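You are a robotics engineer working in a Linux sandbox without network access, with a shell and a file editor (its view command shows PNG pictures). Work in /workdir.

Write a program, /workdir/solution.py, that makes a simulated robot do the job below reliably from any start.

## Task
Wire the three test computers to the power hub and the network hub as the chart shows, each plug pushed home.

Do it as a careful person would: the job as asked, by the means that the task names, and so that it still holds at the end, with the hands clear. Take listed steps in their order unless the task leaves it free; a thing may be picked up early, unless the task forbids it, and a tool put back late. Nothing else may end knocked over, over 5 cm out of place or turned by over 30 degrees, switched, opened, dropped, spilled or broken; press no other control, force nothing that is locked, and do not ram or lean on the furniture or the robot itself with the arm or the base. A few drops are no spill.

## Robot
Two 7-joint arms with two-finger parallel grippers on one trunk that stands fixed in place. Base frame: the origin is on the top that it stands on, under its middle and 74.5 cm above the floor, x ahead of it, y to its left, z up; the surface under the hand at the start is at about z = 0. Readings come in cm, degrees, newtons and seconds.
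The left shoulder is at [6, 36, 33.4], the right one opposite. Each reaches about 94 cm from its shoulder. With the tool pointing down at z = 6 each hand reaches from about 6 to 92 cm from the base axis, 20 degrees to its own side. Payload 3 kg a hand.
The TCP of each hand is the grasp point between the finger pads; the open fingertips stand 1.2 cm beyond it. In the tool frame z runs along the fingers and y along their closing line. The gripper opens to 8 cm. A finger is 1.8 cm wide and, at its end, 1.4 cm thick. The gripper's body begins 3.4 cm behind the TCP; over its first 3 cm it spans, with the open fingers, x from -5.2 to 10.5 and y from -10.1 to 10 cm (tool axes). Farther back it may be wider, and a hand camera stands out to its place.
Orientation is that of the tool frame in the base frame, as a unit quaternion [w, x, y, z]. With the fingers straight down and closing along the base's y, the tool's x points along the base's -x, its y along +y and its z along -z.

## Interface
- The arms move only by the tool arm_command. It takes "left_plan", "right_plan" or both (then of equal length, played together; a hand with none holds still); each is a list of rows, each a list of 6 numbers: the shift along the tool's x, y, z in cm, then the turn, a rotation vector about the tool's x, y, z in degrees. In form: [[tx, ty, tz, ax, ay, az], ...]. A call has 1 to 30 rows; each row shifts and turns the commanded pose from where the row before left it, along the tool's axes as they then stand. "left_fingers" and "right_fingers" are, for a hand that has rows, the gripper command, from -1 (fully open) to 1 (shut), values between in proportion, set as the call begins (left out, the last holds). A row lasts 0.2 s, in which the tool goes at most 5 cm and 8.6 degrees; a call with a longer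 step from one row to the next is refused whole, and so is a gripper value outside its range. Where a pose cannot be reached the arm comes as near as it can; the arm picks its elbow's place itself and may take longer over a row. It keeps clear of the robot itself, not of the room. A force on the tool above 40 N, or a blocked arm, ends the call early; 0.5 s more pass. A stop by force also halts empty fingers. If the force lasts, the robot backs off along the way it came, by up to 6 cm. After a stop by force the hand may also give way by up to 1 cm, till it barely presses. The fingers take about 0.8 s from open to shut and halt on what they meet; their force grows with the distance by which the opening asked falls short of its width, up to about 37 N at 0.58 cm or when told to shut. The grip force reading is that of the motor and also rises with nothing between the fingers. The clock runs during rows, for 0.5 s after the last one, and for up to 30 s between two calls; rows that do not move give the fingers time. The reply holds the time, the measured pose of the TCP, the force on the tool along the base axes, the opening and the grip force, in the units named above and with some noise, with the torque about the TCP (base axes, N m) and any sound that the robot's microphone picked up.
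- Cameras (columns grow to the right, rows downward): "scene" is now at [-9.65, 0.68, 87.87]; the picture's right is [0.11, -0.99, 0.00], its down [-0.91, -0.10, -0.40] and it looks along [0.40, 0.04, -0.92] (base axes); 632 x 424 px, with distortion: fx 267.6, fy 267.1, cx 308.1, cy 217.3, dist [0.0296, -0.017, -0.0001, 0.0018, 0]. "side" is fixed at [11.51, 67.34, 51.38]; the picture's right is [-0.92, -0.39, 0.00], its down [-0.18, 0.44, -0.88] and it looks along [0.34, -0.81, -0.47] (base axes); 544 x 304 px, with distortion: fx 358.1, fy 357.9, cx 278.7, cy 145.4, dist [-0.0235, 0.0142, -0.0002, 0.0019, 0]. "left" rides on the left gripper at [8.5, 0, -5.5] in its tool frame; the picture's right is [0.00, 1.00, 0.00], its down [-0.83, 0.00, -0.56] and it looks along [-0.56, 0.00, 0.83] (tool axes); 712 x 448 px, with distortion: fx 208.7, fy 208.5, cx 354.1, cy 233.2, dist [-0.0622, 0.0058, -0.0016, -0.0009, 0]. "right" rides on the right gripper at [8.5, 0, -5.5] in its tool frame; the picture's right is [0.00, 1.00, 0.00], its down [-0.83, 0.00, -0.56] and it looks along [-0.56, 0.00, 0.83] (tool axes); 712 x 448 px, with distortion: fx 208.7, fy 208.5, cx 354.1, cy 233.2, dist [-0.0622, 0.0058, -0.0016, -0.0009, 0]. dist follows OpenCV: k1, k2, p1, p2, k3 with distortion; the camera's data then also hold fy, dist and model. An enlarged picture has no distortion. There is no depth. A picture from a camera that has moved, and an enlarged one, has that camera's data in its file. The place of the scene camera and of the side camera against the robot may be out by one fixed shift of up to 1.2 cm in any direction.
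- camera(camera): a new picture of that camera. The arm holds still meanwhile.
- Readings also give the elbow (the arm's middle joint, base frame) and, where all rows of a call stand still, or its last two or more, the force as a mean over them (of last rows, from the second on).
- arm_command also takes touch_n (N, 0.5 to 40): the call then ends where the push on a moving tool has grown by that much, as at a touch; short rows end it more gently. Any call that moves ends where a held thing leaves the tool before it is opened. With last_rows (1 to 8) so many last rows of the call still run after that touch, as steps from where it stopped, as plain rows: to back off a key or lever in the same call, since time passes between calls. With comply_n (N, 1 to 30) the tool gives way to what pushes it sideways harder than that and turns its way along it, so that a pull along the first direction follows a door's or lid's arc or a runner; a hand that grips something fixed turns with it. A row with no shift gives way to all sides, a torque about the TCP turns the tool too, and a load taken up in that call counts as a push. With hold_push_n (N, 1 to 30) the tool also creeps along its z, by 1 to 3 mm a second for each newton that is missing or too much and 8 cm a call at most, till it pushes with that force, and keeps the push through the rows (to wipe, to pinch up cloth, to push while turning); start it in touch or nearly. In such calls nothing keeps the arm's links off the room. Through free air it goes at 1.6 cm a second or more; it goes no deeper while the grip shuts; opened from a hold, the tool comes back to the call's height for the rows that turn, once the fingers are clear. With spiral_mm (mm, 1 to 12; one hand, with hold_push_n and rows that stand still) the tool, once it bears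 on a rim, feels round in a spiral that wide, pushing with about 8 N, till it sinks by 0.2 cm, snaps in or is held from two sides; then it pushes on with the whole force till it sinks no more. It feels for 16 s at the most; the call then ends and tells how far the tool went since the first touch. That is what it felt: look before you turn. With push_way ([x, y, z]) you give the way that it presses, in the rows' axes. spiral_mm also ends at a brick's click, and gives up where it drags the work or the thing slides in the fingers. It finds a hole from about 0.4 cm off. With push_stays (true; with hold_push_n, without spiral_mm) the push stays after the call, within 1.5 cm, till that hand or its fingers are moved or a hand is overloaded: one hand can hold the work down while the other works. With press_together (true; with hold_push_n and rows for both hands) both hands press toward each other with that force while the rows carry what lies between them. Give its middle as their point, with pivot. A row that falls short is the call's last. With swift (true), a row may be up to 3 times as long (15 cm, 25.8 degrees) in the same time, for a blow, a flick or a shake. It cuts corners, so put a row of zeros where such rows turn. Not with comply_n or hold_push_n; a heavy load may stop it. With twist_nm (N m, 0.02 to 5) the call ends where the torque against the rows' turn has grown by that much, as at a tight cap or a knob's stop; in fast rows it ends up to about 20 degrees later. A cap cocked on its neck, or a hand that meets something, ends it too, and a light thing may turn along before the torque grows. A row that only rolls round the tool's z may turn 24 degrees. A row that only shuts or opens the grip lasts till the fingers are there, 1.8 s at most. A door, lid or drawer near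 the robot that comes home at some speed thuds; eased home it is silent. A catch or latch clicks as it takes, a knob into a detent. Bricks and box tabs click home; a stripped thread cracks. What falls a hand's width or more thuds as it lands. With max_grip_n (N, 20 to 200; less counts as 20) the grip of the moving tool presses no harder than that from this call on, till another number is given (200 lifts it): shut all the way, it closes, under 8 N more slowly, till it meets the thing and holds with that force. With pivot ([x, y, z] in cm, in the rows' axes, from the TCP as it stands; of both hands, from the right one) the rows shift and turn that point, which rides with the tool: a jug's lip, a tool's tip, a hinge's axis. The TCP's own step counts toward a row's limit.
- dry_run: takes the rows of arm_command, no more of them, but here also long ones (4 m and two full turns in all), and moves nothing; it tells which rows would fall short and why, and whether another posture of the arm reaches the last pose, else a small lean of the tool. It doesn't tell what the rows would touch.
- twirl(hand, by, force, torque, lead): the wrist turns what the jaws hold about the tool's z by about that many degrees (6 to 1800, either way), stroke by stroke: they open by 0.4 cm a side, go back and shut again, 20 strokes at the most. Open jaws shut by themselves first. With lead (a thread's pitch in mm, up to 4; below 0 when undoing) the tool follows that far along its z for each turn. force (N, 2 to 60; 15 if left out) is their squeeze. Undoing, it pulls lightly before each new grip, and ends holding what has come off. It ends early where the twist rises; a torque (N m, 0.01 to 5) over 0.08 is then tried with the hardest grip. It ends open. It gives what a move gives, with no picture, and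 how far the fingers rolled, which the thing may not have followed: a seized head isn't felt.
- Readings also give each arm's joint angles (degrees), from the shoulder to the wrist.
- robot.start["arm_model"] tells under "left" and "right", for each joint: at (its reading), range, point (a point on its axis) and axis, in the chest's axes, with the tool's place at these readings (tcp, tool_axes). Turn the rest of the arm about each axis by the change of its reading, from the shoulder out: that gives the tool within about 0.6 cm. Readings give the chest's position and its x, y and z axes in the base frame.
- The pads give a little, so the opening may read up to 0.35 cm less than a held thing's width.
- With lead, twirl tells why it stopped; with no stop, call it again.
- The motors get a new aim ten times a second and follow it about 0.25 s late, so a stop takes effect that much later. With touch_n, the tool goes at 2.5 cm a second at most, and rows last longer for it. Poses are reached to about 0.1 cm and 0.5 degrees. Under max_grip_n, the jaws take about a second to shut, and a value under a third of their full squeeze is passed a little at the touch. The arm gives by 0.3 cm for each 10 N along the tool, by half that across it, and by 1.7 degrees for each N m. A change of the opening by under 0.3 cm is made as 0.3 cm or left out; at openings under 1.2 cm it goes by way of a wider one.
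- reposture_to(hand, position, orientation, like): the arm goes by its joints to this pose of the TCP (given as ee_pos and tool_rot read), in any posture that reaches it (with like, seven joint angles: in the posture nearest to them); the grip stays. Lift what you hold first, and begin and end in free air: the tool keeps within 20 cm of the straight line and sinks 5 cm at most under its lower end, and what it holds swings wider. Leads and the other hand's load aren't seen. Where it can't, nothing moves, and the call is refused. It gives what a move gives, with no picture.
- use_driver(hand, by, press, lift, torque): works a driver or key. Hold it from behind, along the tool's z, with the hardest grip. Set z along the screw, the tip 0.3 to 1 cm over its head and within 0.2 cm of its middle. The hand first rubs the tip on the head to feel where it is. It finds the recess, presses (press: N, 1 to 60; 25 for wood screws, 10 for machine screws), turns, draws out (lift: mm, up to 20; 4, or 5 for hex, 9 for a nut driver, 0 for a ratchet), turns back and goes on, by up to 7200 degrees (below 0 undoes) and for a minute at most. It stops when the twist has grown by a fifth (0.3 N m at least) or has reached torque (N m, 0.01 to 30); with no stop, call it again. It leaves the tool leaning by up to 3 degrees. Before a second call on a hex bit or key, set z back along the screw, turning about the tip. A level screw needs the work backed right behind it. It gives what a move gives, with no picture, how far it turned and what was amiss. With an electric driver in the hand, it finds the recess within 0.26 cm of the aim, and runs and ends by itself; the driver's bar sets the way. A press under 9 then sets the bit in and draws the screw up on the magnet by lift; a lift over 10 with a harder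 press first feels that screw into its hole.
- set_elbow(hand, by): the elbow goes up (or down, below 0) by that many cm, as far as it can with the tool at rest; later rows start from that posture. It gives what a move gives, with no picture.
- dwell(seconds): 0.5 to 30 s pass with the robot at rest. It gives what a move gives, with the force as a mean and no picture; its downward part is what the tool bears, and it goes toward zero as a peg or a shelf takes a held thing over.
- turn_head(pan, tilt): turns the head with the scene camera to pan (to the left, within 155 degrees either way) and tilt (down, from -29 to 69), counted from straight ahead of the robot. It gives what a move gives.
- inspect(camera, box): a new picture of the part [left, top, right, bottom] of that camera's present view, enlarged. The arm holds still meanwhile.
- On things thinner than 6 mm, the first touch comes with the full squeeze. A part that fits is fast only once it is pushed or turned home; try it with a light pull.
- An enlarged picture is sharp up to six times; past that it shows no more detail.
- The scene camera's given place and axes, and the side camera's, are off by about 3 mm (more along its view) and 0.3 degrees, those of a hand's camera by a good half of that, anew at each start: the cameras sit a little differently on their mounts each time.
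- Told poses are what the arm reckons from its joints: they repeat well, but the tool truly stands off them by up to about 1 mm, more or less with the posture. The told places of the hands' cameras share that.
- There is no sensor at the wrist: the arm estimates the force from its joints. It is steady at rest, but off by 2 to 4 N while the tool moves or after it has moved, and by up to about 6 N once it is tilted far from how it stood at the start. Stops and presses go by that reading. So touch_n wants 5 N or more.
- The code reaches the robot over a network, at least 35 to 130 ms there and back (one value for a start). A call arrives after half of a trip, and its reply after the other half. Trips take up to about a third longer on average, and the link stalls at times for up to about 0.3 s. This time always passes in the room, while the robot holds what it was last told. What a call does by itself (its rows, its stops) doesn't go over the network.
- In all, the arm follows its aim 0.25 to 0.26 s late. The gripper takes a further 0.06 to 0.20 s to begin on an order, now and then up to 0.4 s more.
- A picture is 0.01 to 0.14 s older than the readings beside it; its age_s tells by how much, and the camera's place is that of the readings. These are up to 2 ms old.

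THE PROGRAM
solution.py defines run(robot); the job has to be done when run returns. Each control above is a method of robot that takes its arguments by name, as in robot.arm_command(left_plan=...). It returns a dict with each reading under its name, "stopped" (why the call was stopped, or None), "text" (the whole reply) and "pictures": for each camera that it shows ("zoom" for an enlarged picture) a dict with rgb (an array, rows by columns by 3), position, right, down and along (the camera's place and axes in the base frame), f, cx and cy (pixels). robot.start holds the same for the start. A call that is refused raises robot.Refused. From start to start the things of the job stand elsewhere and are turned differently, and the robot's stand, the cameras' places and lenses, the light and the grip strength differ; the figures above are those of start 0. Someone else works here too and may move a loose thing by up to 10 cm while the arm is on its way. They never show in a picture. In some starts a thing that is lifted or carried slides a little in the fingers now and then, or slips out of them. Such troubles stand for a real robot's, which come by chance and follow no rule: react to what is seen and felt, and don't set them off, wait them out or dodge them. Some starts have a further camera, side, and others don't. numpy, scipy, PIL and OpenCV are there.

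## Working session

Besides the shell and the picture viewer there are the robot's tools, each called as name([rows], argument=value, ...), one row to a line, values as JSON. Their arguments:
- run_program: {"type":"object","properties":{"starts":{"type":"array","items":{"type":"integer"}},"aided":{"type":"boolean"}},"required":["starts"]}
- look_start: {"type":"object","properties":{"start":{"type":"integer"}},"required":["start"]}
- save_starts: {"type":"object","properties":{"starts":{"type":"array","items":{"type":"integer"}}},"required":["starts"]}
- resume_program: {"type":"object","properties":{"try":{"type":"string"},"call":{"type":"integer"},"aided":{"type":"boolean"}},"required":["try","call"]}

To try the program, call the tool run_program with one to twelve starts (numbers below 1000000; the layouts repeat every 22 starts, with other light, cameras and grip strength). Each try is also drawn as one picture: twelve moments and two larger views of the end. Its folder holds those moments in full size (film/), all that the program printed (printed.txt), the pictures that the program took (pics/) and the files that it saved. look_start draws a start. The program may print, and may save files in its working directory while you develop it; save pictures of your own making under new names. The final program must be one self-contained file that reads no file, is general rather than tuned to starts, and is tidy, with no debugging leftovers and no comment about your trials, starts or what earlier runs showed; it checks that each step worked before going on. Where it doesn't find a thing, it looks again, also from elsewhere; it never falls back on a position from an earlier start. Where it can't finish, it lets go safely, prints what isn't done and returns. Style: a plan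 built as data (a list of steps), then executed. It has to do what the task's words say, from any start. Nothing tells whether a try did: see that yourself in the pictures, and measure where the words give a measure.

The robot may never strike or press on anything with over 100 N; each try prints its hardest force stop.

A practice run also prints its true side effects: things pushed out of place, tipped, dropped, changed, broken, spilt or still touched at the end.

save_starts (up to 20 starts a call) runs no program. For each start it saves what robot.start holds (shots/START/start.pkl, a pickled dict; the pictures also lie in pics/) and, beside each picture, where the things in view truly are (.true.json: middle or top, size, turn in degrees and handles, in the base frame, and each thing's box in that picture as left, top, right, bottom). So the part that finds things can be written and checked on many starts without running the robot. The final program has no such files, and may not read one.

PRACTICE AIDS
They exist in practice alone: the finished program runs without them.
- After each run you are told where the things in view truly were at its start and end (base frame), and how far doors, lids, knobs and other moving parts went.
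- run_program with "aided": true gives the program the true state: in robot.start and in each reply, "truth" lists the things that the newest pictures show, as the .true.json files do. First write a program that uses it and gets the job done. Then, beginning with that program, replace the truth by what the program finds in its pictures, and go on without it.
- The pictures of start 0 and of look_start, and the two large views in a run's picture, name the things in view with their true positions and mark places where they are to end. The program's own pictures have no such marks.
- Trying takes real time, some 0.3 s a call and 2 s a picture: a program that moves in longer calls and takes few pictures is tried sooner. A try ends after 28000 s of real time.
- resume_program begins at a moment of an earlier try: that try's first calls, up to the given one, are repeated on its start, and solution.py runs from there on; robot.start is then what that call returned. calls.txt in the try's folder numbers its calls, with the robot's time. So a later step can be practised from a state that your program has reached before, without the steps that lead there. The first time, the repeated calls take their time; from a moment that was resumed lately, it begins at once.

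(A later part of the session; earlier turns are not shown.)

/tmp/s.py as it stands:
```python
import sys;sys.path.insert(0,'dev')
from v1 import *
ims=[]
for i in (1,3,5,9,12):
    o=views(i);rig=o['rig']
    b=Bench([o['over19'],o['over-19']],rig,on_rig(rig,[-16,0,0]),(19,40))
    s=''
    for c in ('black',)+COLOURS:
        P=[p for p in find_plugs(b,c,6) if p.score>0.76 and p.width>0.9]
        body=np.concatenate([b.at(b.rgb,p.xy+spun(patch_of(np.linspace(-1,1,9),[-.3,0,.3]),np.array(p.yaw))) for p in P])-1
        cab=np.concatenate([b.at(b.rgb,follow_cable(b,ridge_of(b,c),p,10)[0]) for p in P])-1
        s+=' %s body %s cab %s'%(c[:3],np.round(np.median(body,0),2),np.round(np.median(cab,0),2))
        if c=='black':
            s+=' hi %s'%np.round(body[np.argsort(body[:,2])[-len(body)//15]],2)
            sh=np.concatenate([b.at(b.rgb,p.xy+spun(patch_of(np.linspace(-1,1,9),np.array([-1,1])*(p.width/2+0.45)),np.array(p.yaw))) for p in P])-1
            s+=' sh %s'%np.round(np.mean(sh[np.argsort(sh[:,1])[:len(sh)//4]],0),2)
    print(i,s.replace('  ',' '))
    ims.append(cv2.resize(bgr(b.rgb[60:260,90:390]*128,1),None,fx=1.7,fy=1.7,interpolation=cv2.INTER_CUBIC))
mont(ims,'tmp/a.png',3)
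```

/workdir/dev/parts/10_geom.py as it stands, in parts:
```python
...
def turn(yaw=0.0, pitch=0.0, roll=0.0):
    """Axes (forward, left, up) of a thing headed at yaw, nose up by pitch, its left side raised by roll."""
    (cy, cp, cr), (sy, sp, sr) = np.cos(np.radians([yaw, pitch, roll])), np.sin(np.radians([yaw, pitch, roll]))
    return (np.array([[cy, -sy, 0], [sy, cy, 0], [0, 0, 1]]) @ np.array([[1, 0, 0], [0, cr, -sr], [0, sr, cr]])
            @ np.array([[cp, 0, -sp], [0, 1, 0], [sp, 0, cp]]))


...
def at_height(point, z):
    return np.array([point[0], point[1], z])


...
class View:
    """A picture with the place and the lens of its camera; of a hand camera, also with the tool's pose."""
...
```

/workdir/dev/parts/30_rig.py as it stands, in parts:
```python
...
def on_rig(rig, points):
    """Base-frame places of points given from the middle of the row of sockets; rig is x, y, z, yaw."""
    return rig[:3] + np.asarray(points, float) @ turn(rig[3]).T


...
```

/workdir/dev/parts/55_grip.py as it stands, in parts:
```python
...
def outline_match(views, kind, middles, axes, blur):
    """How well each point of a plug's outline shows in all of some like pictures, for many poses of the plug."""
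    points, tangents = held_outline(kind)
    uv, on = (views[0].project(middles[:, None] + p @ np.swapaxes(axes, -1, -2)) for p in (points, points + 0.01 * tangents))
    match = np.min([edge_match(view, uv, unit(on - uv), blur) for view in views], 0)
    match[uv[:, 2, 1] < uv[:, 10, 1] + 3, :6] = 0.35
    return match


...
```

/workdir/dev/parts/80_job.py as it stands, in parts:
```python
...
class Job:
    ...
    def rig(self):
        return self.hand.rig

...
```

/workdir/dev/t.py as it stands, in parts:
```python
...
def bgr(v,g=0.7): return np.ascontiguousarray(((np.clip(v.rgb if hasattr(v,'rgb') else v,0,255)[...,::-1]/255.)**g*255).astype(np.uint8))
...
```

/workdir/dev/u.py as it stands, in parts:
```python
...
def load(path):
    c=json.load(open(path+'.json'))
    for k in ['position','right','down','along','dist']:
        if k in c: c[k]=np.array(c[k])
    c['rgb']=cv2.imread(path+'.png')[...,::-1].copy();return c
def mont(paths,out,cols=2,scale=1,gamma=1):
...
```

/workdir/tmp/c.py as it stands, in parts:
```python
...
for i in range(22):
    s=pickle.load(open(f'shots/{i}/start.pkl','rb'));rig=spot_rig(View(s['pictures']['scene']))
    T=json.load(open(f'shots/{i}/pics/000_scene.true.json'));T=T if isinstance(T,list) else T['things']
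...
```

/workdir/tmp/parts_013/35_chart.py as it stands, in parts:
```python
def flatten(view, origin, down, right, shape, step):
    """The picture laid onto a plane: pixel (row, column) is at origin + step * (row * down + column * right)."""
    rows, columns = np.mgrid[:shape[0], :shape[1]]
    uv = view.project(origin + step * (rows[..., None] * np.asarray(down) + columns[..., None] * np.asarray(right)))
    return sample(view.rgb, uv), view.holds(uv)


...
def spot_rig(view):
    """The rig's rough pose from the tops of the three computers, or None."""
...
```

```bash
cd /workdir; cat dev/harness.py dev/s.py dev/q.py dev/ed.py; ls runs; cat dev/parts/35_chart.py dev/parts/30_rig.py
```

```text
# ---- development harness
import pickle,time as _time
_LOG=open('log.txt','w');_N=[0];_S={'t':0,'truth':None,'n':0,'h':'right','q':{}}
def _f(x):
    if isinstance(x,Plug): return '<%s %s %s y%.0f s%.2f w%.2f%s>'%(x.colour,x.kind,np.round(x.xy,1),x.yaw,x.score,x.width,' @'+x.socket.name if x.socket else '')
    if isinstance(x,Grasp): return 'G(%s y%.0f p%.0f r%.0f o%.1f b%.1f%s%s c%.1f)'%(np.round(x.pose.place,1),*x.pose[1:],x.opening,x.behind,' back' if x.backward else '',' direct' if x.direct else '',x.cost)+(' in'+str(np.round((x.entry.place-x.pose.place)[:2],1)) if x.entry else '')+(' leave' if x.leave else '')
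    if isinstance(x,Pose): return 'P(%s y%.0f p%.0f r%.0f)'%(np.round(x.place,1),*x[1:])
    if isinstance(x,Socket): return x.name
    if isinstance(x,Hand): return x.name
    if isinstance(x,Wire): return x.sockets[0].name+'-'+x.sockets[1].name
    if isinstance(x,Bench): return 'B%02d'%x.n
    if isinstance(x,(tuple,list)): return '('+' '.join(map(_f,x))+')'
    if isinstance(x,np.ndarray): return np.array2string(np.round(x,2),suppress_small=True)
    if isinstance(x,float): return '%.2f'%x
    return str(x)
def log(*a): print(*map(_f,a),file=_LOG,flush=True)
class Spy:
    def __init__(s,r): s.r=r;s.start=r.start;s.Refused=r.Refused;s.n=0
    def __getattr__(s,n):
        def f(**k):
            o=getattr(s.r,n)(**k);s.n+=1;_S['n']=s.n
            h=_S['h']='left' if 'left_plan' in k or 'left' in (k.get('hand'),k.get('camera')) else 'right'
            if 'truth' in o: _S['truth']=o['truth']
            if h+'_wrist_force' not in o: return o
            _S['force']=o[h+'_wrist_force'];_S['torque']=o[h+'_ft_torque'];_S['t']=o['t'];p=np.array(o[h+'_ee_pos'])
            st=o.get('stopped')
            if st and not (o.get('heard')=='snap' and 'as was asked' in st): log('      stop#%d'%s.n,st.split('): ')[-1][:60].replace('the force on the tool changed by as much as was asked; the c','touch'),p)
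            if 'spiral_mm' in k: log('      spiral#%d'%s.n,p)
            if o.get('heard'): log('      heard#%d'%s.n,o['heard'],p)
            if o['right_elbow'][1]<-44: log('      elbow',o['right_elbow'])
            return o
        return f
def _wrap(owner,name,args=lambda a:(),after=lambda a,r:(r,)):
    fn=getattr(owner,name) if owner else globals()[name]
    def g(*a,**k):
        r=fn(*a,**k);log('  #%d'%_S['n'],name,*args(a),'->',*after(a,r));return r
    setattr(owner,name,g) if owner else globals().__setitem__(name,g)
_bi=Bench.__init__
def _keep(views): return [{**v.__dict__,'rgb':cv2.imencode('.png',v.rgb.astype(np.uint8))[1]} for v in views]
def _init(s,views,rig,middle,half,step=0.1):
    _bi(s,views,rig,middle,half,step);_N[0]+=1;s.n=_N[0]
    pickle.dump((_keep(views),rig,middle,half,step,_S['truth']),open('b%02d.pkl'%s.n,'wb'))
Bench.__init__=_init
_wrap(Job,'calibrate',lambda a:a[1:],lambda a,r:(r,a[1].rig,a[1].shift))
_wrap(Job,'plan_wiring')
_ce=Job.choose_end
def _ce2(s,*a):
    r=_ce(s,*a);log('  #%d'%_S['n'],*(('chosen',r[1],r[2],r[0].socket,s.hand) if r else ('choose_end -> None',)))
    if r and _S['truth']:
        T=[t for t in _S['truth'] if 'plug' in t['name'] and np.linalg.norm(np.array(t['centre'][:2])-r[1].xy)<1.2]
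        if T: log('      truth',{k:v for k,v in T[0].items() if k not in('name','box','corners')})
    return r
Job.choose_end=_ce2
_mv=Hand.move
def _mv2(s,*poses,**k):
    q=s.arm.follow(s.joints,[s.aim,*poses])[-1];r=_mv(s,*poses,**k)
    e=np.linalg.norm(s.arm.frames(q)[2][3]-s.arm.frames(s.joints)[2][3])
    if not s.stopped and (e>3 or not r): log('      jump#%d'%_S['n'],r,e,np.round(q),np.round(s.joints),poses[-1])
    return r
Hand.move=_mv2
_sh=sits_home
def sits_home(view,rig,socket):
    r=_sh(view,rig,socket);_N[0]+=1;log('      seat',_N[0],socket,r)
    pickle.dump((_keep([view]),rig,socket.name),open('s%02d.pkl'%_N[0],'wb'));return r
_mg=measure_grip
def measure_grip(views,kind,planned):
    r=_mg(views,kind,planned);_N[0]+=1
    pickle.dump((_keep(views),kind,planned,r),open('g%02d.pkl'%_N[0],'wb'))
    log('      grip' if r is planned else '      regrip',_N[0],planned,r-planned);return r
_pu=Job.pick_up
def _pu2(s,*a):
    k=len(s.seated);_S['idle']=_S.get('idle',0)+1 if k<=_S.get('best',-1) else 0;_S['best']=max(k,_S.get('best',-1))
    if _S['idle']>7 or _S['t']>1100: log('ABORT');raise SystemExit
    return _pu(s,*a)
Job.pick_up=_pu2
_wrap(Job,'tip_over',lambda a:a[1:])
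_wrap(Job,'press_home',lambda a:a[1:])
_wrap(Job,'check_seats',lambda a:a[1:],lambda a,r:(len(a[0].seated),))
_wrap(Job,'loose_leads',lambda a:a[1:])
_wrap(Job,'look_closely')
_wrap(None,'choose_grasp',lambda a:(a[0],'L' if a[1].arm.side>0 else 'R'))
_wrap(None,'still_there',lambda a:a[:1])
_wrap(Job,'pick_up',after=lambda a,r:(r,a[0].hand.opening,a[0].hand.tcp[2]-a[2].pose.place[2]))
_wrap(Job,'put_down',lambda a:a[1:],lambda a,r:())
_wrap(Job,'push_in',lambda a:a[1:2])
_wrap(Job,'connect',lambda a:a[1:2],lambda a,r:(r,'t=%.0f cpu=%.0f'%(_S['t'],_time.process_time()),'\n'))
_run=run
def run(robot):
    try: _run(Spy(robot))
    except SystemExit: print('aborted')
import sys,re,glob
for pat in sys.argv[1:]:
  for d in sorted(glob.glob(f'/workdir/runs/{pat}*')):
    L=open(d+'/log.txt').read().split('\n');print('==',d.split('/')[-1],open(d+'/printed.txt').read().strip()[-200:].replace('\n',' '))
    n={'in':0,'sweep':0,'roll':0,'spiral':0};look='';t='';stops=[];sp=0
    for l in L:
        s=re.sub(r'\s+',' ',l.strip()).replace('[ ','[').replace(' ]',']')
        if 'chosen' in s: look=s.split('chosen ')[1];stops=[];sp=0
        if 'touch [' in s: stops.append(s.split('touch ')[1].split()[-1].rstrip(']'))
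        if 'pick_up' in s: n['sweep']+=' in[' in look;n['roll']+=not re.search(' r-?0 ',look)
        if 'spiral#' in s: n['spiral']+=1;sp+=1;continue
        if 'push_in' in s and 'True' in s:
            n['in']+=1
            if sp: print(' ',s.split()[0],'spirals',sp,'|',look)
        if 'connect' in s: t=s.split('-> ')[1]
        if re.search('pick_up -> False|put_down|push_in.*False|unroll',s): print(' ',s[:70],*stops[-1:],'|',look)
        elif re.search(r'pop|blocked|limit|connect.*False|press_home|elbow|jump|regrip|seat.*False|tip_over|ABORT|None\)|thud|error|choose_end -> None|calibrate.*False|left the',s) and 'plan_wiring' not in s: print(' ',s[:170])
    print('  ',n,t)
import sys,re;sys.path.insert(0,'/workdir/dev')
from b import *
# montage of the surveys of a run: q.py run first count [every]
run=sys.argv[1];first=int(sys.argv[2]);count=int(sys.argv[3])
L=open(f'/workdir/runs/{run}/log.txt').read().split('\n')
S=[];cur=None
for l in L:
    m=re.search(r'#(\d+) loose_leads B(\d+)',l)
    if m and (not S or S[-1][0]!=int(m[2])): S.append([int(m[2]),'#'+m[1],None])
    m=re.search(r'chosen <(\w+) \w+ \[\s*([-\d.]+)\s+([-\d.]+)\s*\] y(\S+).*G\(.* b(\S+)',l)
    if m and S: S[-1][2]=(float(m[2]),float(m[3]));S[-1][1]+=' b'+m[5]
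    for k,t in (('pick_up -> False',' miss'),('put_down',' put'),('pop',' POP')):
        if k in l and S and 'seats' not in l: S[-1][1]+=t
    m=re.search('push_in (.*) -> (\w)',l)
    if m: S[-1][1]+=' '+m[1].replace('NETWORK','N').replace('POWER','P')+('' if m[2]=='T' else ' FAIL')
ims=[]
for n,t,xy in S[first:first+count]:
    b=bench(run,n);rgb=b.rgb.copy()
    im=np.clip(rgb*np.array([95,125,150]),0,255).astype(np.uint8)[...,::-1].copy();im[~b.seen]=30
    if xy: cv2.circle(im,tuple(b.pixels(np.array(xy)).astype(int)),26,(0,255,0),1,cv2.LINE_AA)
    im=cv2.resize(im[25:335,90:770],None,fx=.68,fy=.68,interpolation=cv2.INTER_AREA)
    cv2.putText(im,f'B{n} {t}',(4,im.shape[0]-6),0,0.45,(255,255,255),1,cv2.LINE_AA);ims.append(im)
mont(ims,'/workdir/tmp/a.png',3);print(len(S))
def edit(p,*pairs):
    p='/workdir/dev/'+p;s=open(p).read()
    for a,b in pairs:
        if isinstance(a,tuple):
            i=s.find(a[0]);j=s.find(a[1],i) if a[1] else len(s)
            if min(i,j)<0: print('FAILED',p,a);continue
            s=s[:i]+b+s[j:]
        elif s.count(a)!=1: print('FAILED',p,a,s.count(a))
        else: s=s.replace(a,b)
    open(p,'w').write(s)
003_start0
004_start0
005_start0
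006_start0
007_start0
007_start12
007_start5
008_start13
008_start2
009_start0
010_start0
011_start1
011_start12
011_start3
011_start5
011_start9
012_start0
012_start2
013_start0
013_start2
013_start4
013_start6
014_start0
015_start6
016_start2
016_start6
017_start2
018_start28


def flatten(view, origin, down, right, shape, step):
    """The picture laid onto a plane: pixel (row, column) is at origin + step * (row * down + column * right)."""
    rows, columns = np.mgrid[:shape[0], :shape[1]]
    uv = view.project(origin + step * (rows[..., None] * np.asarray(down) + columns[..., None] * np.asarray(right)))
    return sample(view.rgb, uv), view.holds(uv)


def paint(rgb):
    """How clearly each pixel has each of the three strong colours, from 0 to 1."""
    red, green, blue = np.moveaxis(np.log(rgb + 8.0), -1, 0)
    return {"red": smoothstep(red - np.maximum(green, blue), 0.3, 0.65),
            "yellow": smoothstep(np.minimum(red, green) - blue, 0.35, 0.7) * smoothstep(green - red, -0.65, -0.45),
            "blue": smoothstep(blue - red, 0.65, 0.95) * smoothstep(blue - green, 0.2, 0.4)}


def spot_rig(view):
    """The rig's rough pose from the tops of the three computers, or None."""
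    step, best = 0.25, (0.5, None)
    top = np.pad(np.ones((28, 28), np.float32), 6)
    top = cv2.GaussianBlur(top / top.sum(), (0, 0), 1.6)
    for yaw in np.arange(-30, 31, 2.5):
        axes = turn(yaw)
        corner = np.array([45.0, 0.0, BOX_TOP]) + axes @ [37.5, 62.5, 0.0]
        rgb, seen = flatten(view, corner, -axes[:, 0], -axes[:, 1], (300, 500), step)
        match = sum(np.roll(cv2.filter2D((share * seen).astype(np.float32), -1, top),
                            round(COMPUTER_Y[colour] / step), 1) for colour, share in paint(rgb).items()) / 3
        row, column = np.unravel_index(np.argmax(match), match.shape)
        if match[row, column] > best[0]:
            face = corner - axes @ [row * step + 3.5, column * step, 0.0]
            best = (match[row, column], np.array([face[0], face[1], SOCKET_Z, yaw]))
    return best[1]


# ------------------------------------------------------------------ the chart

CHART_FOOT, CHART_LEAN = 9.8, 31.0
Wire = namedtuple("Wire", "colour sockets")


def colour_name(rgb):
    """The name of a colour on the chart; rgb is given as a share of the paper's."""
    shares = paint(np.asarray(rgb) * 200)
    strongest = max(shares, key=shares.get)
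    return strongest if shares[strongest] > 0.3 else "black" if np.mean(rgb) < 0.33 else "grey"


def read_chart(view, rig):
    """The wires of the chart that leans somewhere behind the rig, or None if the picture doesn't give them all."""
    for side, yaw in sorted(itertools.product(np.arange(-9.0, 9.1, 1.5), repeat=2), key=np.linalg.norm):
        wires = read_chart_at(view, at_height(on_rig(rig, [CHART_FOOT, side, 0.0]), 0.0), rig[3] + yaw)
        if wires:
            return wires
    return None


def read_chart_at(view, foot, yaw):
    """The wires of a chart with the middle of its foot at a place, or None if they don't make a whole wiring.

    Each wire drops from its two terminals to a level of its own, so equal drops belong together.
    """
    per_cm, axes = 12, turn(yaw)
    down = -axes @ turn(0, 90 - CHART_LEAN)[:, 0]
    corner = foot + 20 * axes[:, 1] - 22 * down
    rgb, _ = flatten(view, corner, down, -axes[:, 1], (18 * per_cm, 40 * per_cm), 1 / per_cm)
    rgb = cv2.GaussianBlur(rgb, (0, 0), 0.8)
    paper = cv2.dilate(cv2.blur(rgb, (5, 5)), np.ones((6 * per_cm, 2 * per_cm)), anchor=(per_cm, 0))
    shade = rgb / np.maximum(paper, 1.0)
    ink = shade.min(-1) < 0.68
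    boxes = np.flatnonzero(ink[:8 * per_cm].mean(1) > 0.7)
    if not len(boxes):
        return None
    top = boxes[-1] + per_cm // 2
    stubs, count = ndimage.label(ink[top - 1:top + 2].all(0))
    columns = [int(round(np.flatnonzero(stubs == k + 1).mean())) for k in range(count)
               if 0.2 * per_cm < (stubs == k + 1).sum() < 0.9 * per_cm]
    columns = [column for column in columns if per_cm <= column < 39 * per_cm]
    if len(columns) != len(SOCKETS):
        return None

    labels = {"black": [f"POWER {k}" for k in (1, 2, 3)], "grey": [f"NETWORK {k}" for k in (1, 2, 3)],
              **{colour: [f"{colour} 5 V", f"{colour} NET"] for colour in COLOURS}}
    upright = ndimage.binary_opening(ink, np.ones((int(0.8 * per_cm), 2)))
    ends = []
    for column in columns:
        beside = shade[top - int(1.5 * per_cm):top - int(0.8 * per_cm), [column - 11, column - 10, column + 10, column + 11]]
        free = labels[colour_name(np.median(beside, (0, 1)))]
        drop = np.flatnonzero(upright[:, column - 5:column + 6].any(1))
        if not free or not len(drop):
            return None
        ends.append((drop[-1], column, SOCKETS[free.pop(0)], colour_name(shade[top, column])))

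    wires = []
    ends.sort(key=lambda end: end[0])
    for first, second in zip(ends[::2], ends[1::2]):
        (drop, left, a, colour), (other_drop, right, b, other_colour) = sorted((first, second), key=lambda end: end[1])
        level = (drop + other_drop) // 2
        joined = abs(drop - other_drop) < 0.6 * per_cm and ink[level - 5:level + 1, left:right].any(0).mean() > 0.7
        kinds = {a.kind, b.kind} == ({"flat", "round"} if colour == "black" else {"patch"})
        if not (joined and kinds and colour == other_colour):
            return None
        wires.append(Wire(colour, (a, b)))
    return wires if sorted(wire.colour for wire in wires) == sorted(("black",) * 3 + COLOURS) else None

# ------------------------------------------------------------------ the rig

COLOURS = ("red", "yellow", "blue")
SOCKET_Z, BOX_TOP, RIG_HALF = 4.1, 6.2, 24.5
COMPUTER_Y = {"red": 8.0, "yellow": 0.0, "blue": -8.0}
Socket = namedtuple("Socket", "name kind y")
SOCKETS = {socket.name: socket for socket in (
    [Socket(f"POWER {k + 1}", "flat", 21.6 - 3.4 * k) for k in range(3)]
    + [Socket(f"{colour} {label}", kind, COMPUTER_Y[colour] + y)
       for colour in COLOURS for label, kind, y in (("5 V", "round", 1.8), ("NET", "patch", -1.8))]
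    + [Socket(f"NETWORK {k + 1}", "patch", -14.8 - 3.4 * k) for k in range(3)])}
MOUTHS = {"flat": (0.645, 0.27), "round": (0.32, 0.32), "patch": (0.63, 0.45)}


def on_rig(rig, points):
    """Base-frame places of points given from the middle of the row of sockets; rig is x, y, z, yaw."""
    return rig[:3] + np.asarray(points, float) @ turn(rig[3]).T


def in_rig(rig, points):
    return (np.asarray(points, float) - rig[:3]) @ turn(rig[3])


def socket_place(rig, socket):
    return on_rig(rig, [0.0, socket.y, 0.0])


def rim(socket):
    """Points on the inner edge of a socket's pale rim, with their tangents and outward directions."""
    half_y, half_z = MOUTHS[socket.kind]
    if socket.kind == "round":
        angle = np.radians(np.arange(0, 360, 15))
        outward = np.stack([0 * angle, np.cos(angle), np.sin(angle)], 1)
        points = half_y * outward
    else:
        sides = [(segment([0, -0.85 * half_y, s * half_z], [0, 0.85 * half_y, s * half_z], 7)[0], [0, 0, s])
                 for s in (-1, 1)]
        sides += [(segment([0, s * half_y, -0.7 * half_z], [0, s * half_y, 0.7 * half_z], 5)[0], [0, s, 0])
                  for s in (-1, 1)]
        points = np.concatenate([side for side, _ in sides])
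        outward = np.concatenate([np.tile(way, (len(side), 1)) for side, way in sides]).astype(float)
    return points + [0, socket.y, 0], np.cross([1.0, 0.0, 0.0], outward), outward


def rim_edges(view, rig, sockets):
    points, tangents, outward = (np.concatenate(part) for part in zip(*map(rim, sockets)))
    axes = turn(rig[3])
    normals = picture_normals(view, on_rig(rig, points), tangents @ axes.T, outward @ axes.T)
    return Edges(view, np.sqrt(view.grey(0.7)), points, normals)


def search_rims(view, rig, sockets):
    """The rig shifted and turned on the bench to where its rims match the picture best."""
    edges = rim_edges(view, rig, sockets)
    gap = 0.04 * view.pixels_per_cm(rig[:3]) * edges.normals
    steps = np.arange(-2.0, 2.01, 0.06)
    shifts = np.array([[x, y, 0.0] for x in steps for y in steps])
    found = []
    for yaw in rig[3] + np.arange(-3.0, 3.1, 0.75):
        uv = view.project(on_rig(np.append(rig[:3], yaw), edges.points)[None] + shifts[:, None])
        rise = (sample(edges.image, uv + gap) - sample(edges.image, uv - 2 * gap)) * view.holds(uv, 2)
        match = np.clip(rise, -1.0, 1.0).sum(1)
        found.append((match.max(), np.append(rig[:3] + shifts[np.argmax(match)], yaw)))
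    return max(found, key=lambda item: item[0])[1]


def fit_rims(views, rig, sockets, spread):
    """The rig's pose refined on the rims of the given sockets, and how well they fit."""
    edges = [rim_edges(view, rig, sockets) for view in views]
    return fit_edges(lambda _: edges, on_rig, rig, spread, (0.15, 0.08, 0.05), 0.06)
```

View /workdir/start0/pics/000_scene.png

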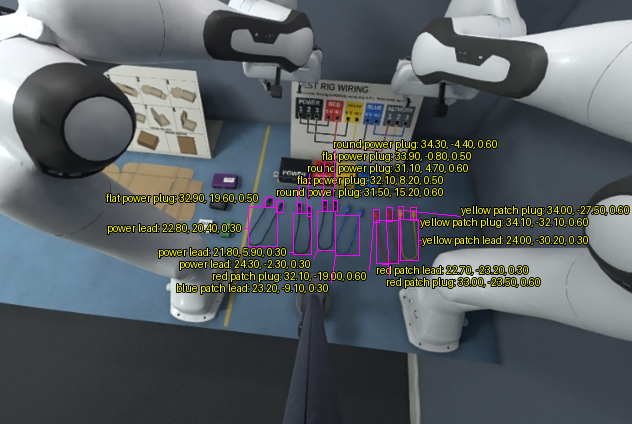

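```bash
cd /workdir; python dev/q.py 018_start28 0 15; python dev/s.py 018; cat dev/b.py; cat dev/z.py
```

```text
17
== 018_start28 aborted
  regrip 9 [0.35 -1.03 12.] [0.14 -0.26 -4.12]
  #102 put_down P([32.6 -18.9 1.5] y0 p12 r0) 7.40 -> | <red patch [41.2 -19.] y-7 s0.92 w1.39> G([38.4 -18.7 1.5] y-7 p12 r0 o1.5 b2.5 c4.3) red NET left
  #114 pick_up -> False 2.32 5.86 | <red patch [36.9 -17.9] y13 s1.00 w1.50> G([36.6 -18. 1.5] y13 p12 r-0 o2.3 b0.0 direct c0.2) red NET left
  #169 pick_up -> False 2.70 5.33 | <blue patch [42.9 -9.3] y20 s0.76 w1.45> G([41.8 -9.7 2.] y-0 p20 r10 o2.7 b0.7 direct c3.1) blue NET left
  #184 put_down P([32.6 -14.9 1.5] y0 p12 r0) 7.40 -> 2.22 | <blue patch [43. -8.7] y28 s0.74 w1.45> G([40.4 -10. 1.5] y18 p12 r-0 o1.9 b2.5 c4.5) blue NET left
  regrip 37 [0.22 -0.91 4.] [1.79 0.21 38.63]
  #199 push_in blue NET -> False | <blue patch [36.9 -15.1] y-32 s1.00 w1.49> G([36.7 -15.1 1.6] y-32 p4 r5 o2.3 b0.0 direct c0.5) blue NET left
  #204 put_down P([35.2 -14.9 1.4] y0 p4 r0) 7.40 -> | <blue patch [36.9 -15.1] y-32 s1.00 w1.49> G([36.7 -15.1 1.6] y-32 p4 r5 o2.3 b0.0 direct c0.5) blue NET left
  #217 pick_up -> False 2.51 5.62 | <blue patch [35.9 -16.3] y23 s0.99 w1.68> G([36. -16.1 1.7] y23 p-16 r-5 o2.5 b0.0 direct c0.6) blue NET left
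  #229 pick_up -> False 2.53 5.61 | <blue patch [35.9 -16.1] y22 s0.99 w1.68> G([36. -16. 1.7] y22 p-16 r-5 o2.5 b0.0 direct c3.1) blue NET left
  #241 pick_up -> False 2.53 5.68 | <blue patch [35.9 -16.1] y18 s0.99 w1.68> G([36. -15.9 1.7] y18 p-16 r-5 o2.5 b0.0 direct c5.6) blue NET left
  #257 put_down P([28.5 -21.1 1.5] y-270 p-16 r0) 4.00 -> | <blue patch [35.9 -16.] y17 s0.98 w1.73> G([29.6 -20.2 1.5] y-270 p-16 r-0 o1.2 b8.3 c5.6) blue NET left
  #274 pick_up -> False 1.20 5.74 | <blue patch [36.4 -16.] y6 s1.00 w1.63> G([32.4 -16.3 1.6] y3 p-22 r-0 o1.2 b4.3 c6.5) in[0.4 -2.4] blue NET left
  ABORT
   {'in': 5, 'sweep': 1, 'roll': 5, 'spiral': 0} True t=226 cpu=32
import sys;sys.path.insert(0,'/workdir/dev')
from v1 import *
def bench(run,n):
    vs,rig,middle,half,step,truth=pickle.load(open(f'/workdir/runs/{run}/b{n:02d}.pkl','rb'))
    V=[]
    for e in vs:
        v=View.__new__(View);v.__dict__.update(e);v.rgb=cv2.imdecode(e['rgb'],1).astype(np.float32);V.append(v)
    b=Bench(V,rig,middle,half,step);b.views=V;b.truth=truth;return b
def tag(im,s):
    cv2.putText(im,str(s),(5,18),0,0.6,(0,255,255),2);return im
if __name__=='__main__':
    run=sys.argv[1];ims=[]
    for a in sys.argv[2:]:
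        n=int(a.rstrip('m'));b=bench(run,n)
        if a.endswith('m'): ims.append(tag(show(b),a))
        else:
            for v in b.views: ims.append(tag(cv2.rotate(bgr(v),cv2.ROTATE_180),a))
    mont(ims,'/workdir/tmp/a.png',2)
import sys,re;sys.path.insert(0,'/workdir/dev')
from b import *
# crops of raw views round the middle of close benches: z.py run half n n n
run=sys.argv[1];half=float(sys.argv[2]);ims=[]
for a in sys.argv[3:]:
    n,*xy=a.split(':');b=bench(run,int(n));v=b.views[0]
    p=np.array([*map(float,xy),0.5]) if xy else b.places(*(np.array(b.seen.shape)[:,None]/2))[0]
    c=v.project(p);r=half*v.pixels_per_cm(p)
    M=np.array([[-160/r,0,160+c[0]*160/r],[0,-160/r,160+c[1]*160/r]])
    ims.append(tag(cv2.warpAffine(bgr(v),M,(320,320),flags=cv2.INTER_CUBIC),a))
mont(ims,'/workdir/tmp/a.png',4)/workdir/dev/q.py:14: SyntaxWarning: invalid escape sequence '\w'
  m=re.search('push_in (.*) -> (\w)',l)
```

View /workdir/tmp/a.png

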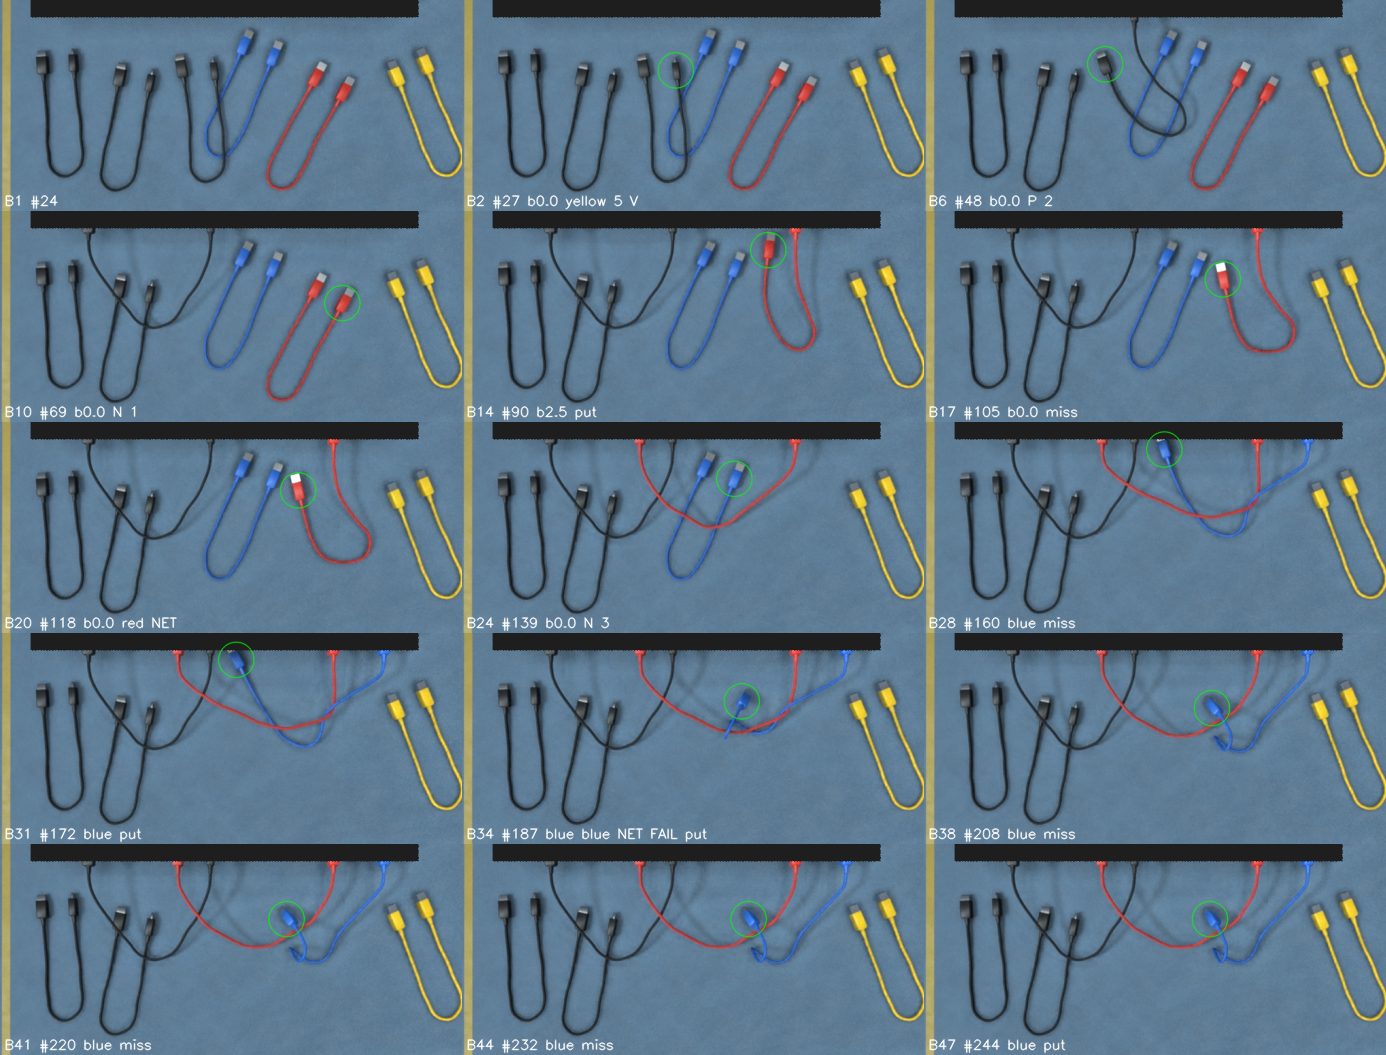

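```bash
cd /workdir; cat dev/v1.py | head -50; cat dev/t.py | head -40; ls shots | head -30; ls shots/0 shots/0/pics; nproc; python -c "import mujoco" ; which gcc g++ cc
```

```text
import sys,time;sys.path.insert(0,'dev')
from t import *
def show(b,plugs=(),paths=()):
    im=np.zeros((*b.seen.shape,3),np.float32)+40*b.seen[...,None]
    for c,col in (('black',(200,200,200)),('red',(0,0,215)),('yellow',(0,200,200)),('blue',(215,80,0))): im+=b.maps[c][...,None]*np.array(col)
    im=np.clip(im,0,255).astype(np.uint8)
    for p in paths: cv2.polylines(im,[(b.pixels(p)*16).astype(np.int32)],False,tuple(int(x) for x in np.random.randint(0,160,3)),1,cv2.LINE_AA,4)
    for p in plugs:
        a,c=b.pixels(p.xy),b.pixels(p.xy+2.4*heading(p.yaw)[:2])
        cv2.arrowedLine(im,tuple(a.astype(int)),tuple(c.astype(int)),(0,255,0),1,cv2.LINE_AA)
        cv2.putText(im,'%.2f/%.1f'%(p.score,p.width),tuple((c+[-25,-4]).astype(int)),0,0.35,(255,0,255),1)
    return im
if __name__=='__main__':
    ims=[]
    for i in (1,3,5,9,12):
        o=views(i);rig=o['rig'];t=time.time()
        b=Bench([o['over19'],o['over-19']],rig,on_rig(rig,[-16,0,0]),(19,40));t1=time.time()
        P=[p for c in ('black',)+COLOURS for p in find_plugs(b,c,10 if c=='black' else 4)];t2=time.time()
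        B=[p for p in P if p.colour=='black'];r=ridge_of(b,'black');paths=[]
        for p in B[:6]:
            _,arr=follow_cable(b,r,p,35,[q for q in B if q is not p])
            best=sorted(arr.items(),key=lambda e:e[1][0])[:2];paths.append(best[0][1][1])
            print(i,B.index(p),p.xy,[(B.index(g),round(c,1),len(pp)/2) for g,(c,pp) in best])
        print(round(t1-t,1),round(t2-t1,1),round(time.time()-t2,1))
        ims.append(show(b,P,paths))
    mont(ims,'tmp/a.png',2)
import sys,glob,pickle,json
sys.path.insert(0,'/workdir/dev')
from u import load,mont,survey
for _f in sorted(glob.glob('/workdir/dev/parts/*.py')): exec(compile(open(_f).read(),_f,'exec'))
np.set_printoptions(precision=3,suppress=True,linewidth=170)
def bgr(v,g=0.7): return np.ascontiguousarray(((np.clip(v.rgb if hasattr(v,'rgb') else v,0,255)[...,::-1]/255.)**g*255).astype(np.uint8))
def dots(im,uv,col=(0,255,0),r=1):
    for p in np.reshape(uv,(-1,2)): cv2.circle(im,(int(p[0]*16),int(p[1]*16)),r*12,col,-1,cv2.LINE_AA,4)
    return im
def views(i,run='*'):
    d=pickle.load(open(sorted(glob.glob(f'/workdir/runs/{run}_start{i}/views.pkl'))[-1],'rb'));o={}
    for k,e in d.items():
        if k=='rig': o[k]=e;continue
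        v=View.__new__(View);v.__dict__.update(e);v.rgb=v.rgb.astype(np.float32);o[k]=v
    return o
0
1
10
11
12
13
14
15
16
17
18
19
2
20
21
22
23
24
25
3
4
5
6
7
8
9
shots/0:
pics
start.pkl

shots/0/pics:
000_left.json
000_left.png
000_left.true.json
000_right.json
000_right.png
000_right.true.json
000_scene.json
000_scene.png
000_scene.true.json
000_side.json
000_side.png
000_side.true.json
2which: no gcc in (/usr/local/sbin:/usr/local/bin:/usr/sbin:/usr/bin:/sbin:/bin)
which: no g++ in (/usr/local/sbin:/usr/local/bin:/usr/sbin:/usr/bin:/sbin:/bin)
which: no cc in (/usr/local/sbin:/usr/local/bin:/usr/sbin:/usr/bin:/sbin:/bin)
```

```bash
cd /workdir; cat > dev/lay.py <<'E'
import sys;sys.path.insert(0,'/workdir/dev')
from t import *
ims=[]
for i in range(22):
    s=pickle.load(open(f'shots/{i}/start.pkl','rb'))
    v=View(s['pictures']['scene']);rig=spot_rig(v)
    ax=turn(rig[3]);corner=at_height(on_rig(rig,[8,38,0]),0.4)
    rgb,_=flatten(v,corner,-ax[:,0],-ax[:,1],(210,390),0.2)
    im=bgr(rgb,0.8)
    cv2.line(im,(int((38-24.5)*5),40),(int((38+24.5)*5),40),(0,255,0),1)
    cv2.putText(im,'%d x%.0f y%.0f'%(i,rig[0],rig[1]),(4,200),0,0.5,(255,255,255),1,cv2.LINE_AA)
    ims.append(im)
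mont(ims,'tmp/a.png',4)
E
python dev/lay.py
```

```text
(no output)
```

View /workdir/tmp/a.png

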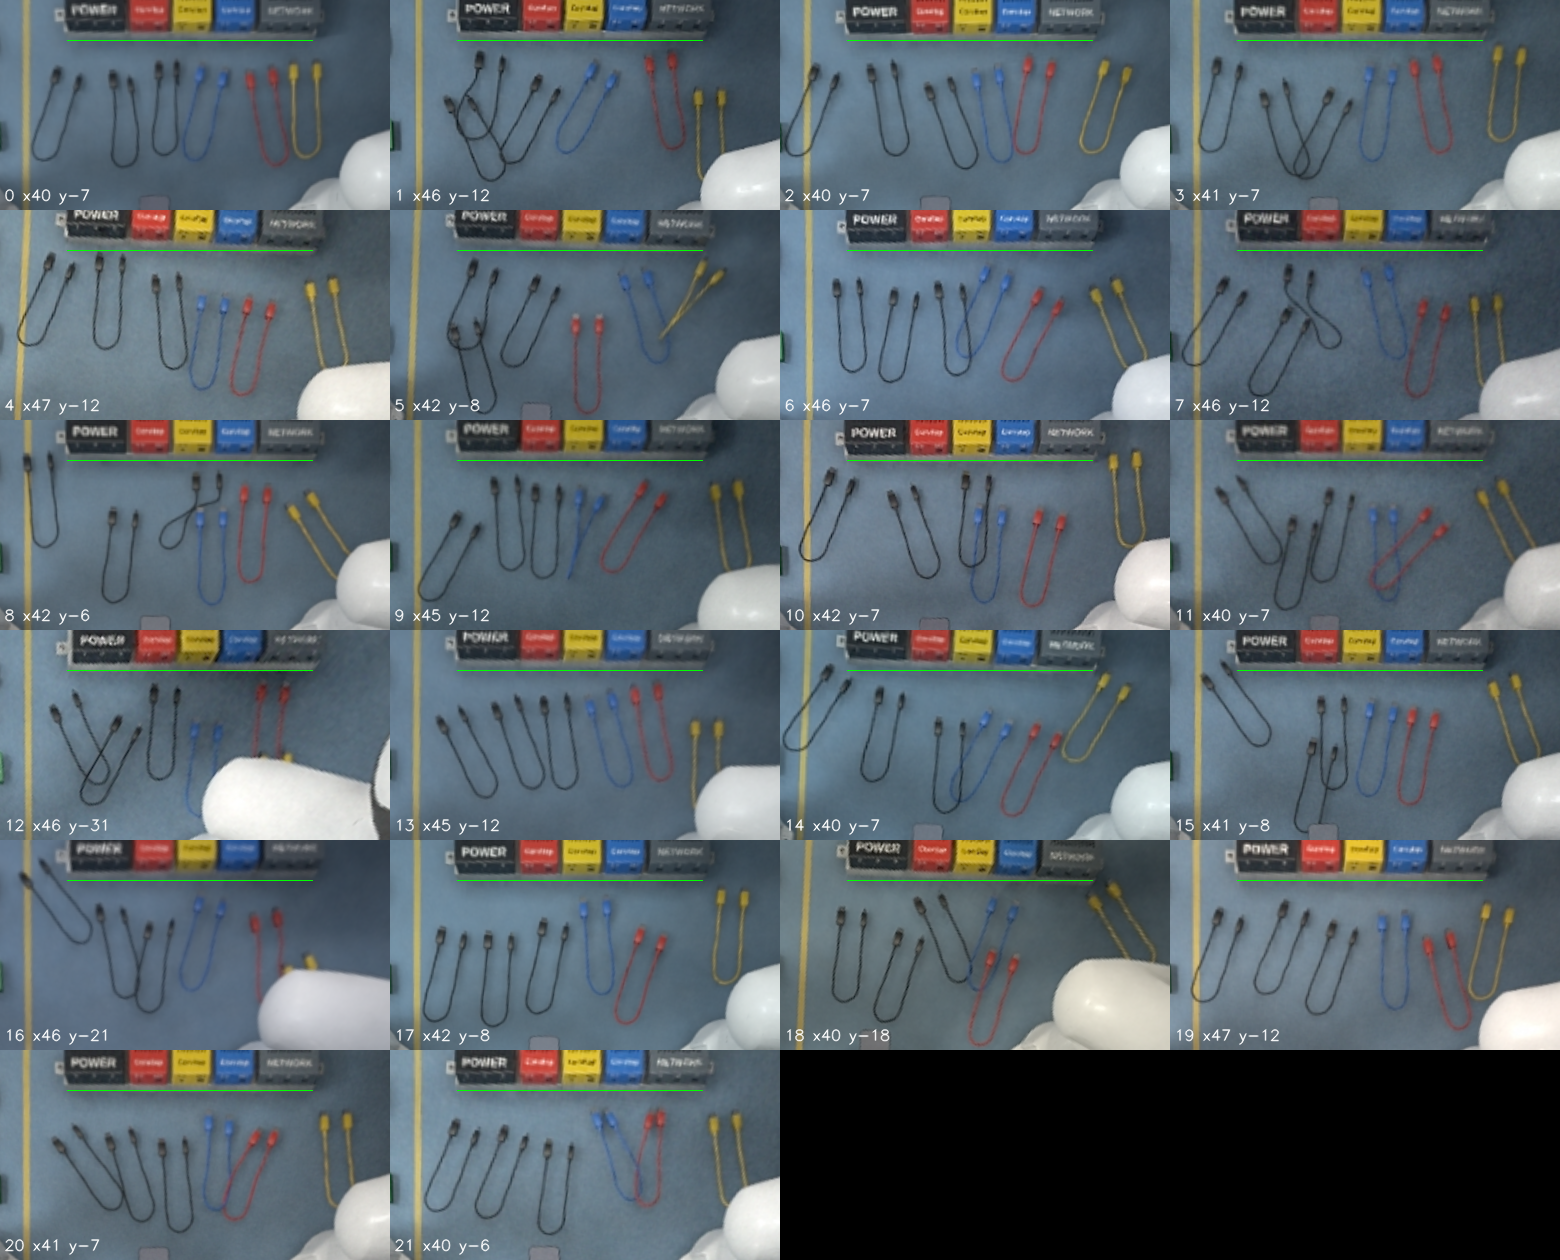

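```bash
cd /workdir; python dev/q.py 015_start6 0 18 2>/dev/null; cp tmp/a.png tmp/a1.png; python dev/q.py 016_start2 0 18 2>/dev/null; python dev/s.py 016 017 | cut -c1-220
```

```text
97
1
== 016_start2 
   {'in': 0, 'sweep': 0, 'roll': 0, 'spiral': 0} 
== 016_start6 
   {'in': 0, 'sweep': 0, 'roll': 0, 'spiral': 0} 
== 017_start2 
  jump#123 True 19.50 [146. -17. -116. 143. -3. 51. 35.] [102. 21. -68. 140. 37. 62. 4.] P([37.5 12.3 12.4] y0 p-25 r0)
  jump#152 True 3.42 [105. 25. -71. 140. 41. 63. 2.] [99. 19. -66. 141. 35. 60. 6.] P([37.4 12.3 12.4] y0 p-25 r0)
   {'in': 3, 'sweep': 0, 'roll': 0, 'spiral': 0} 
```

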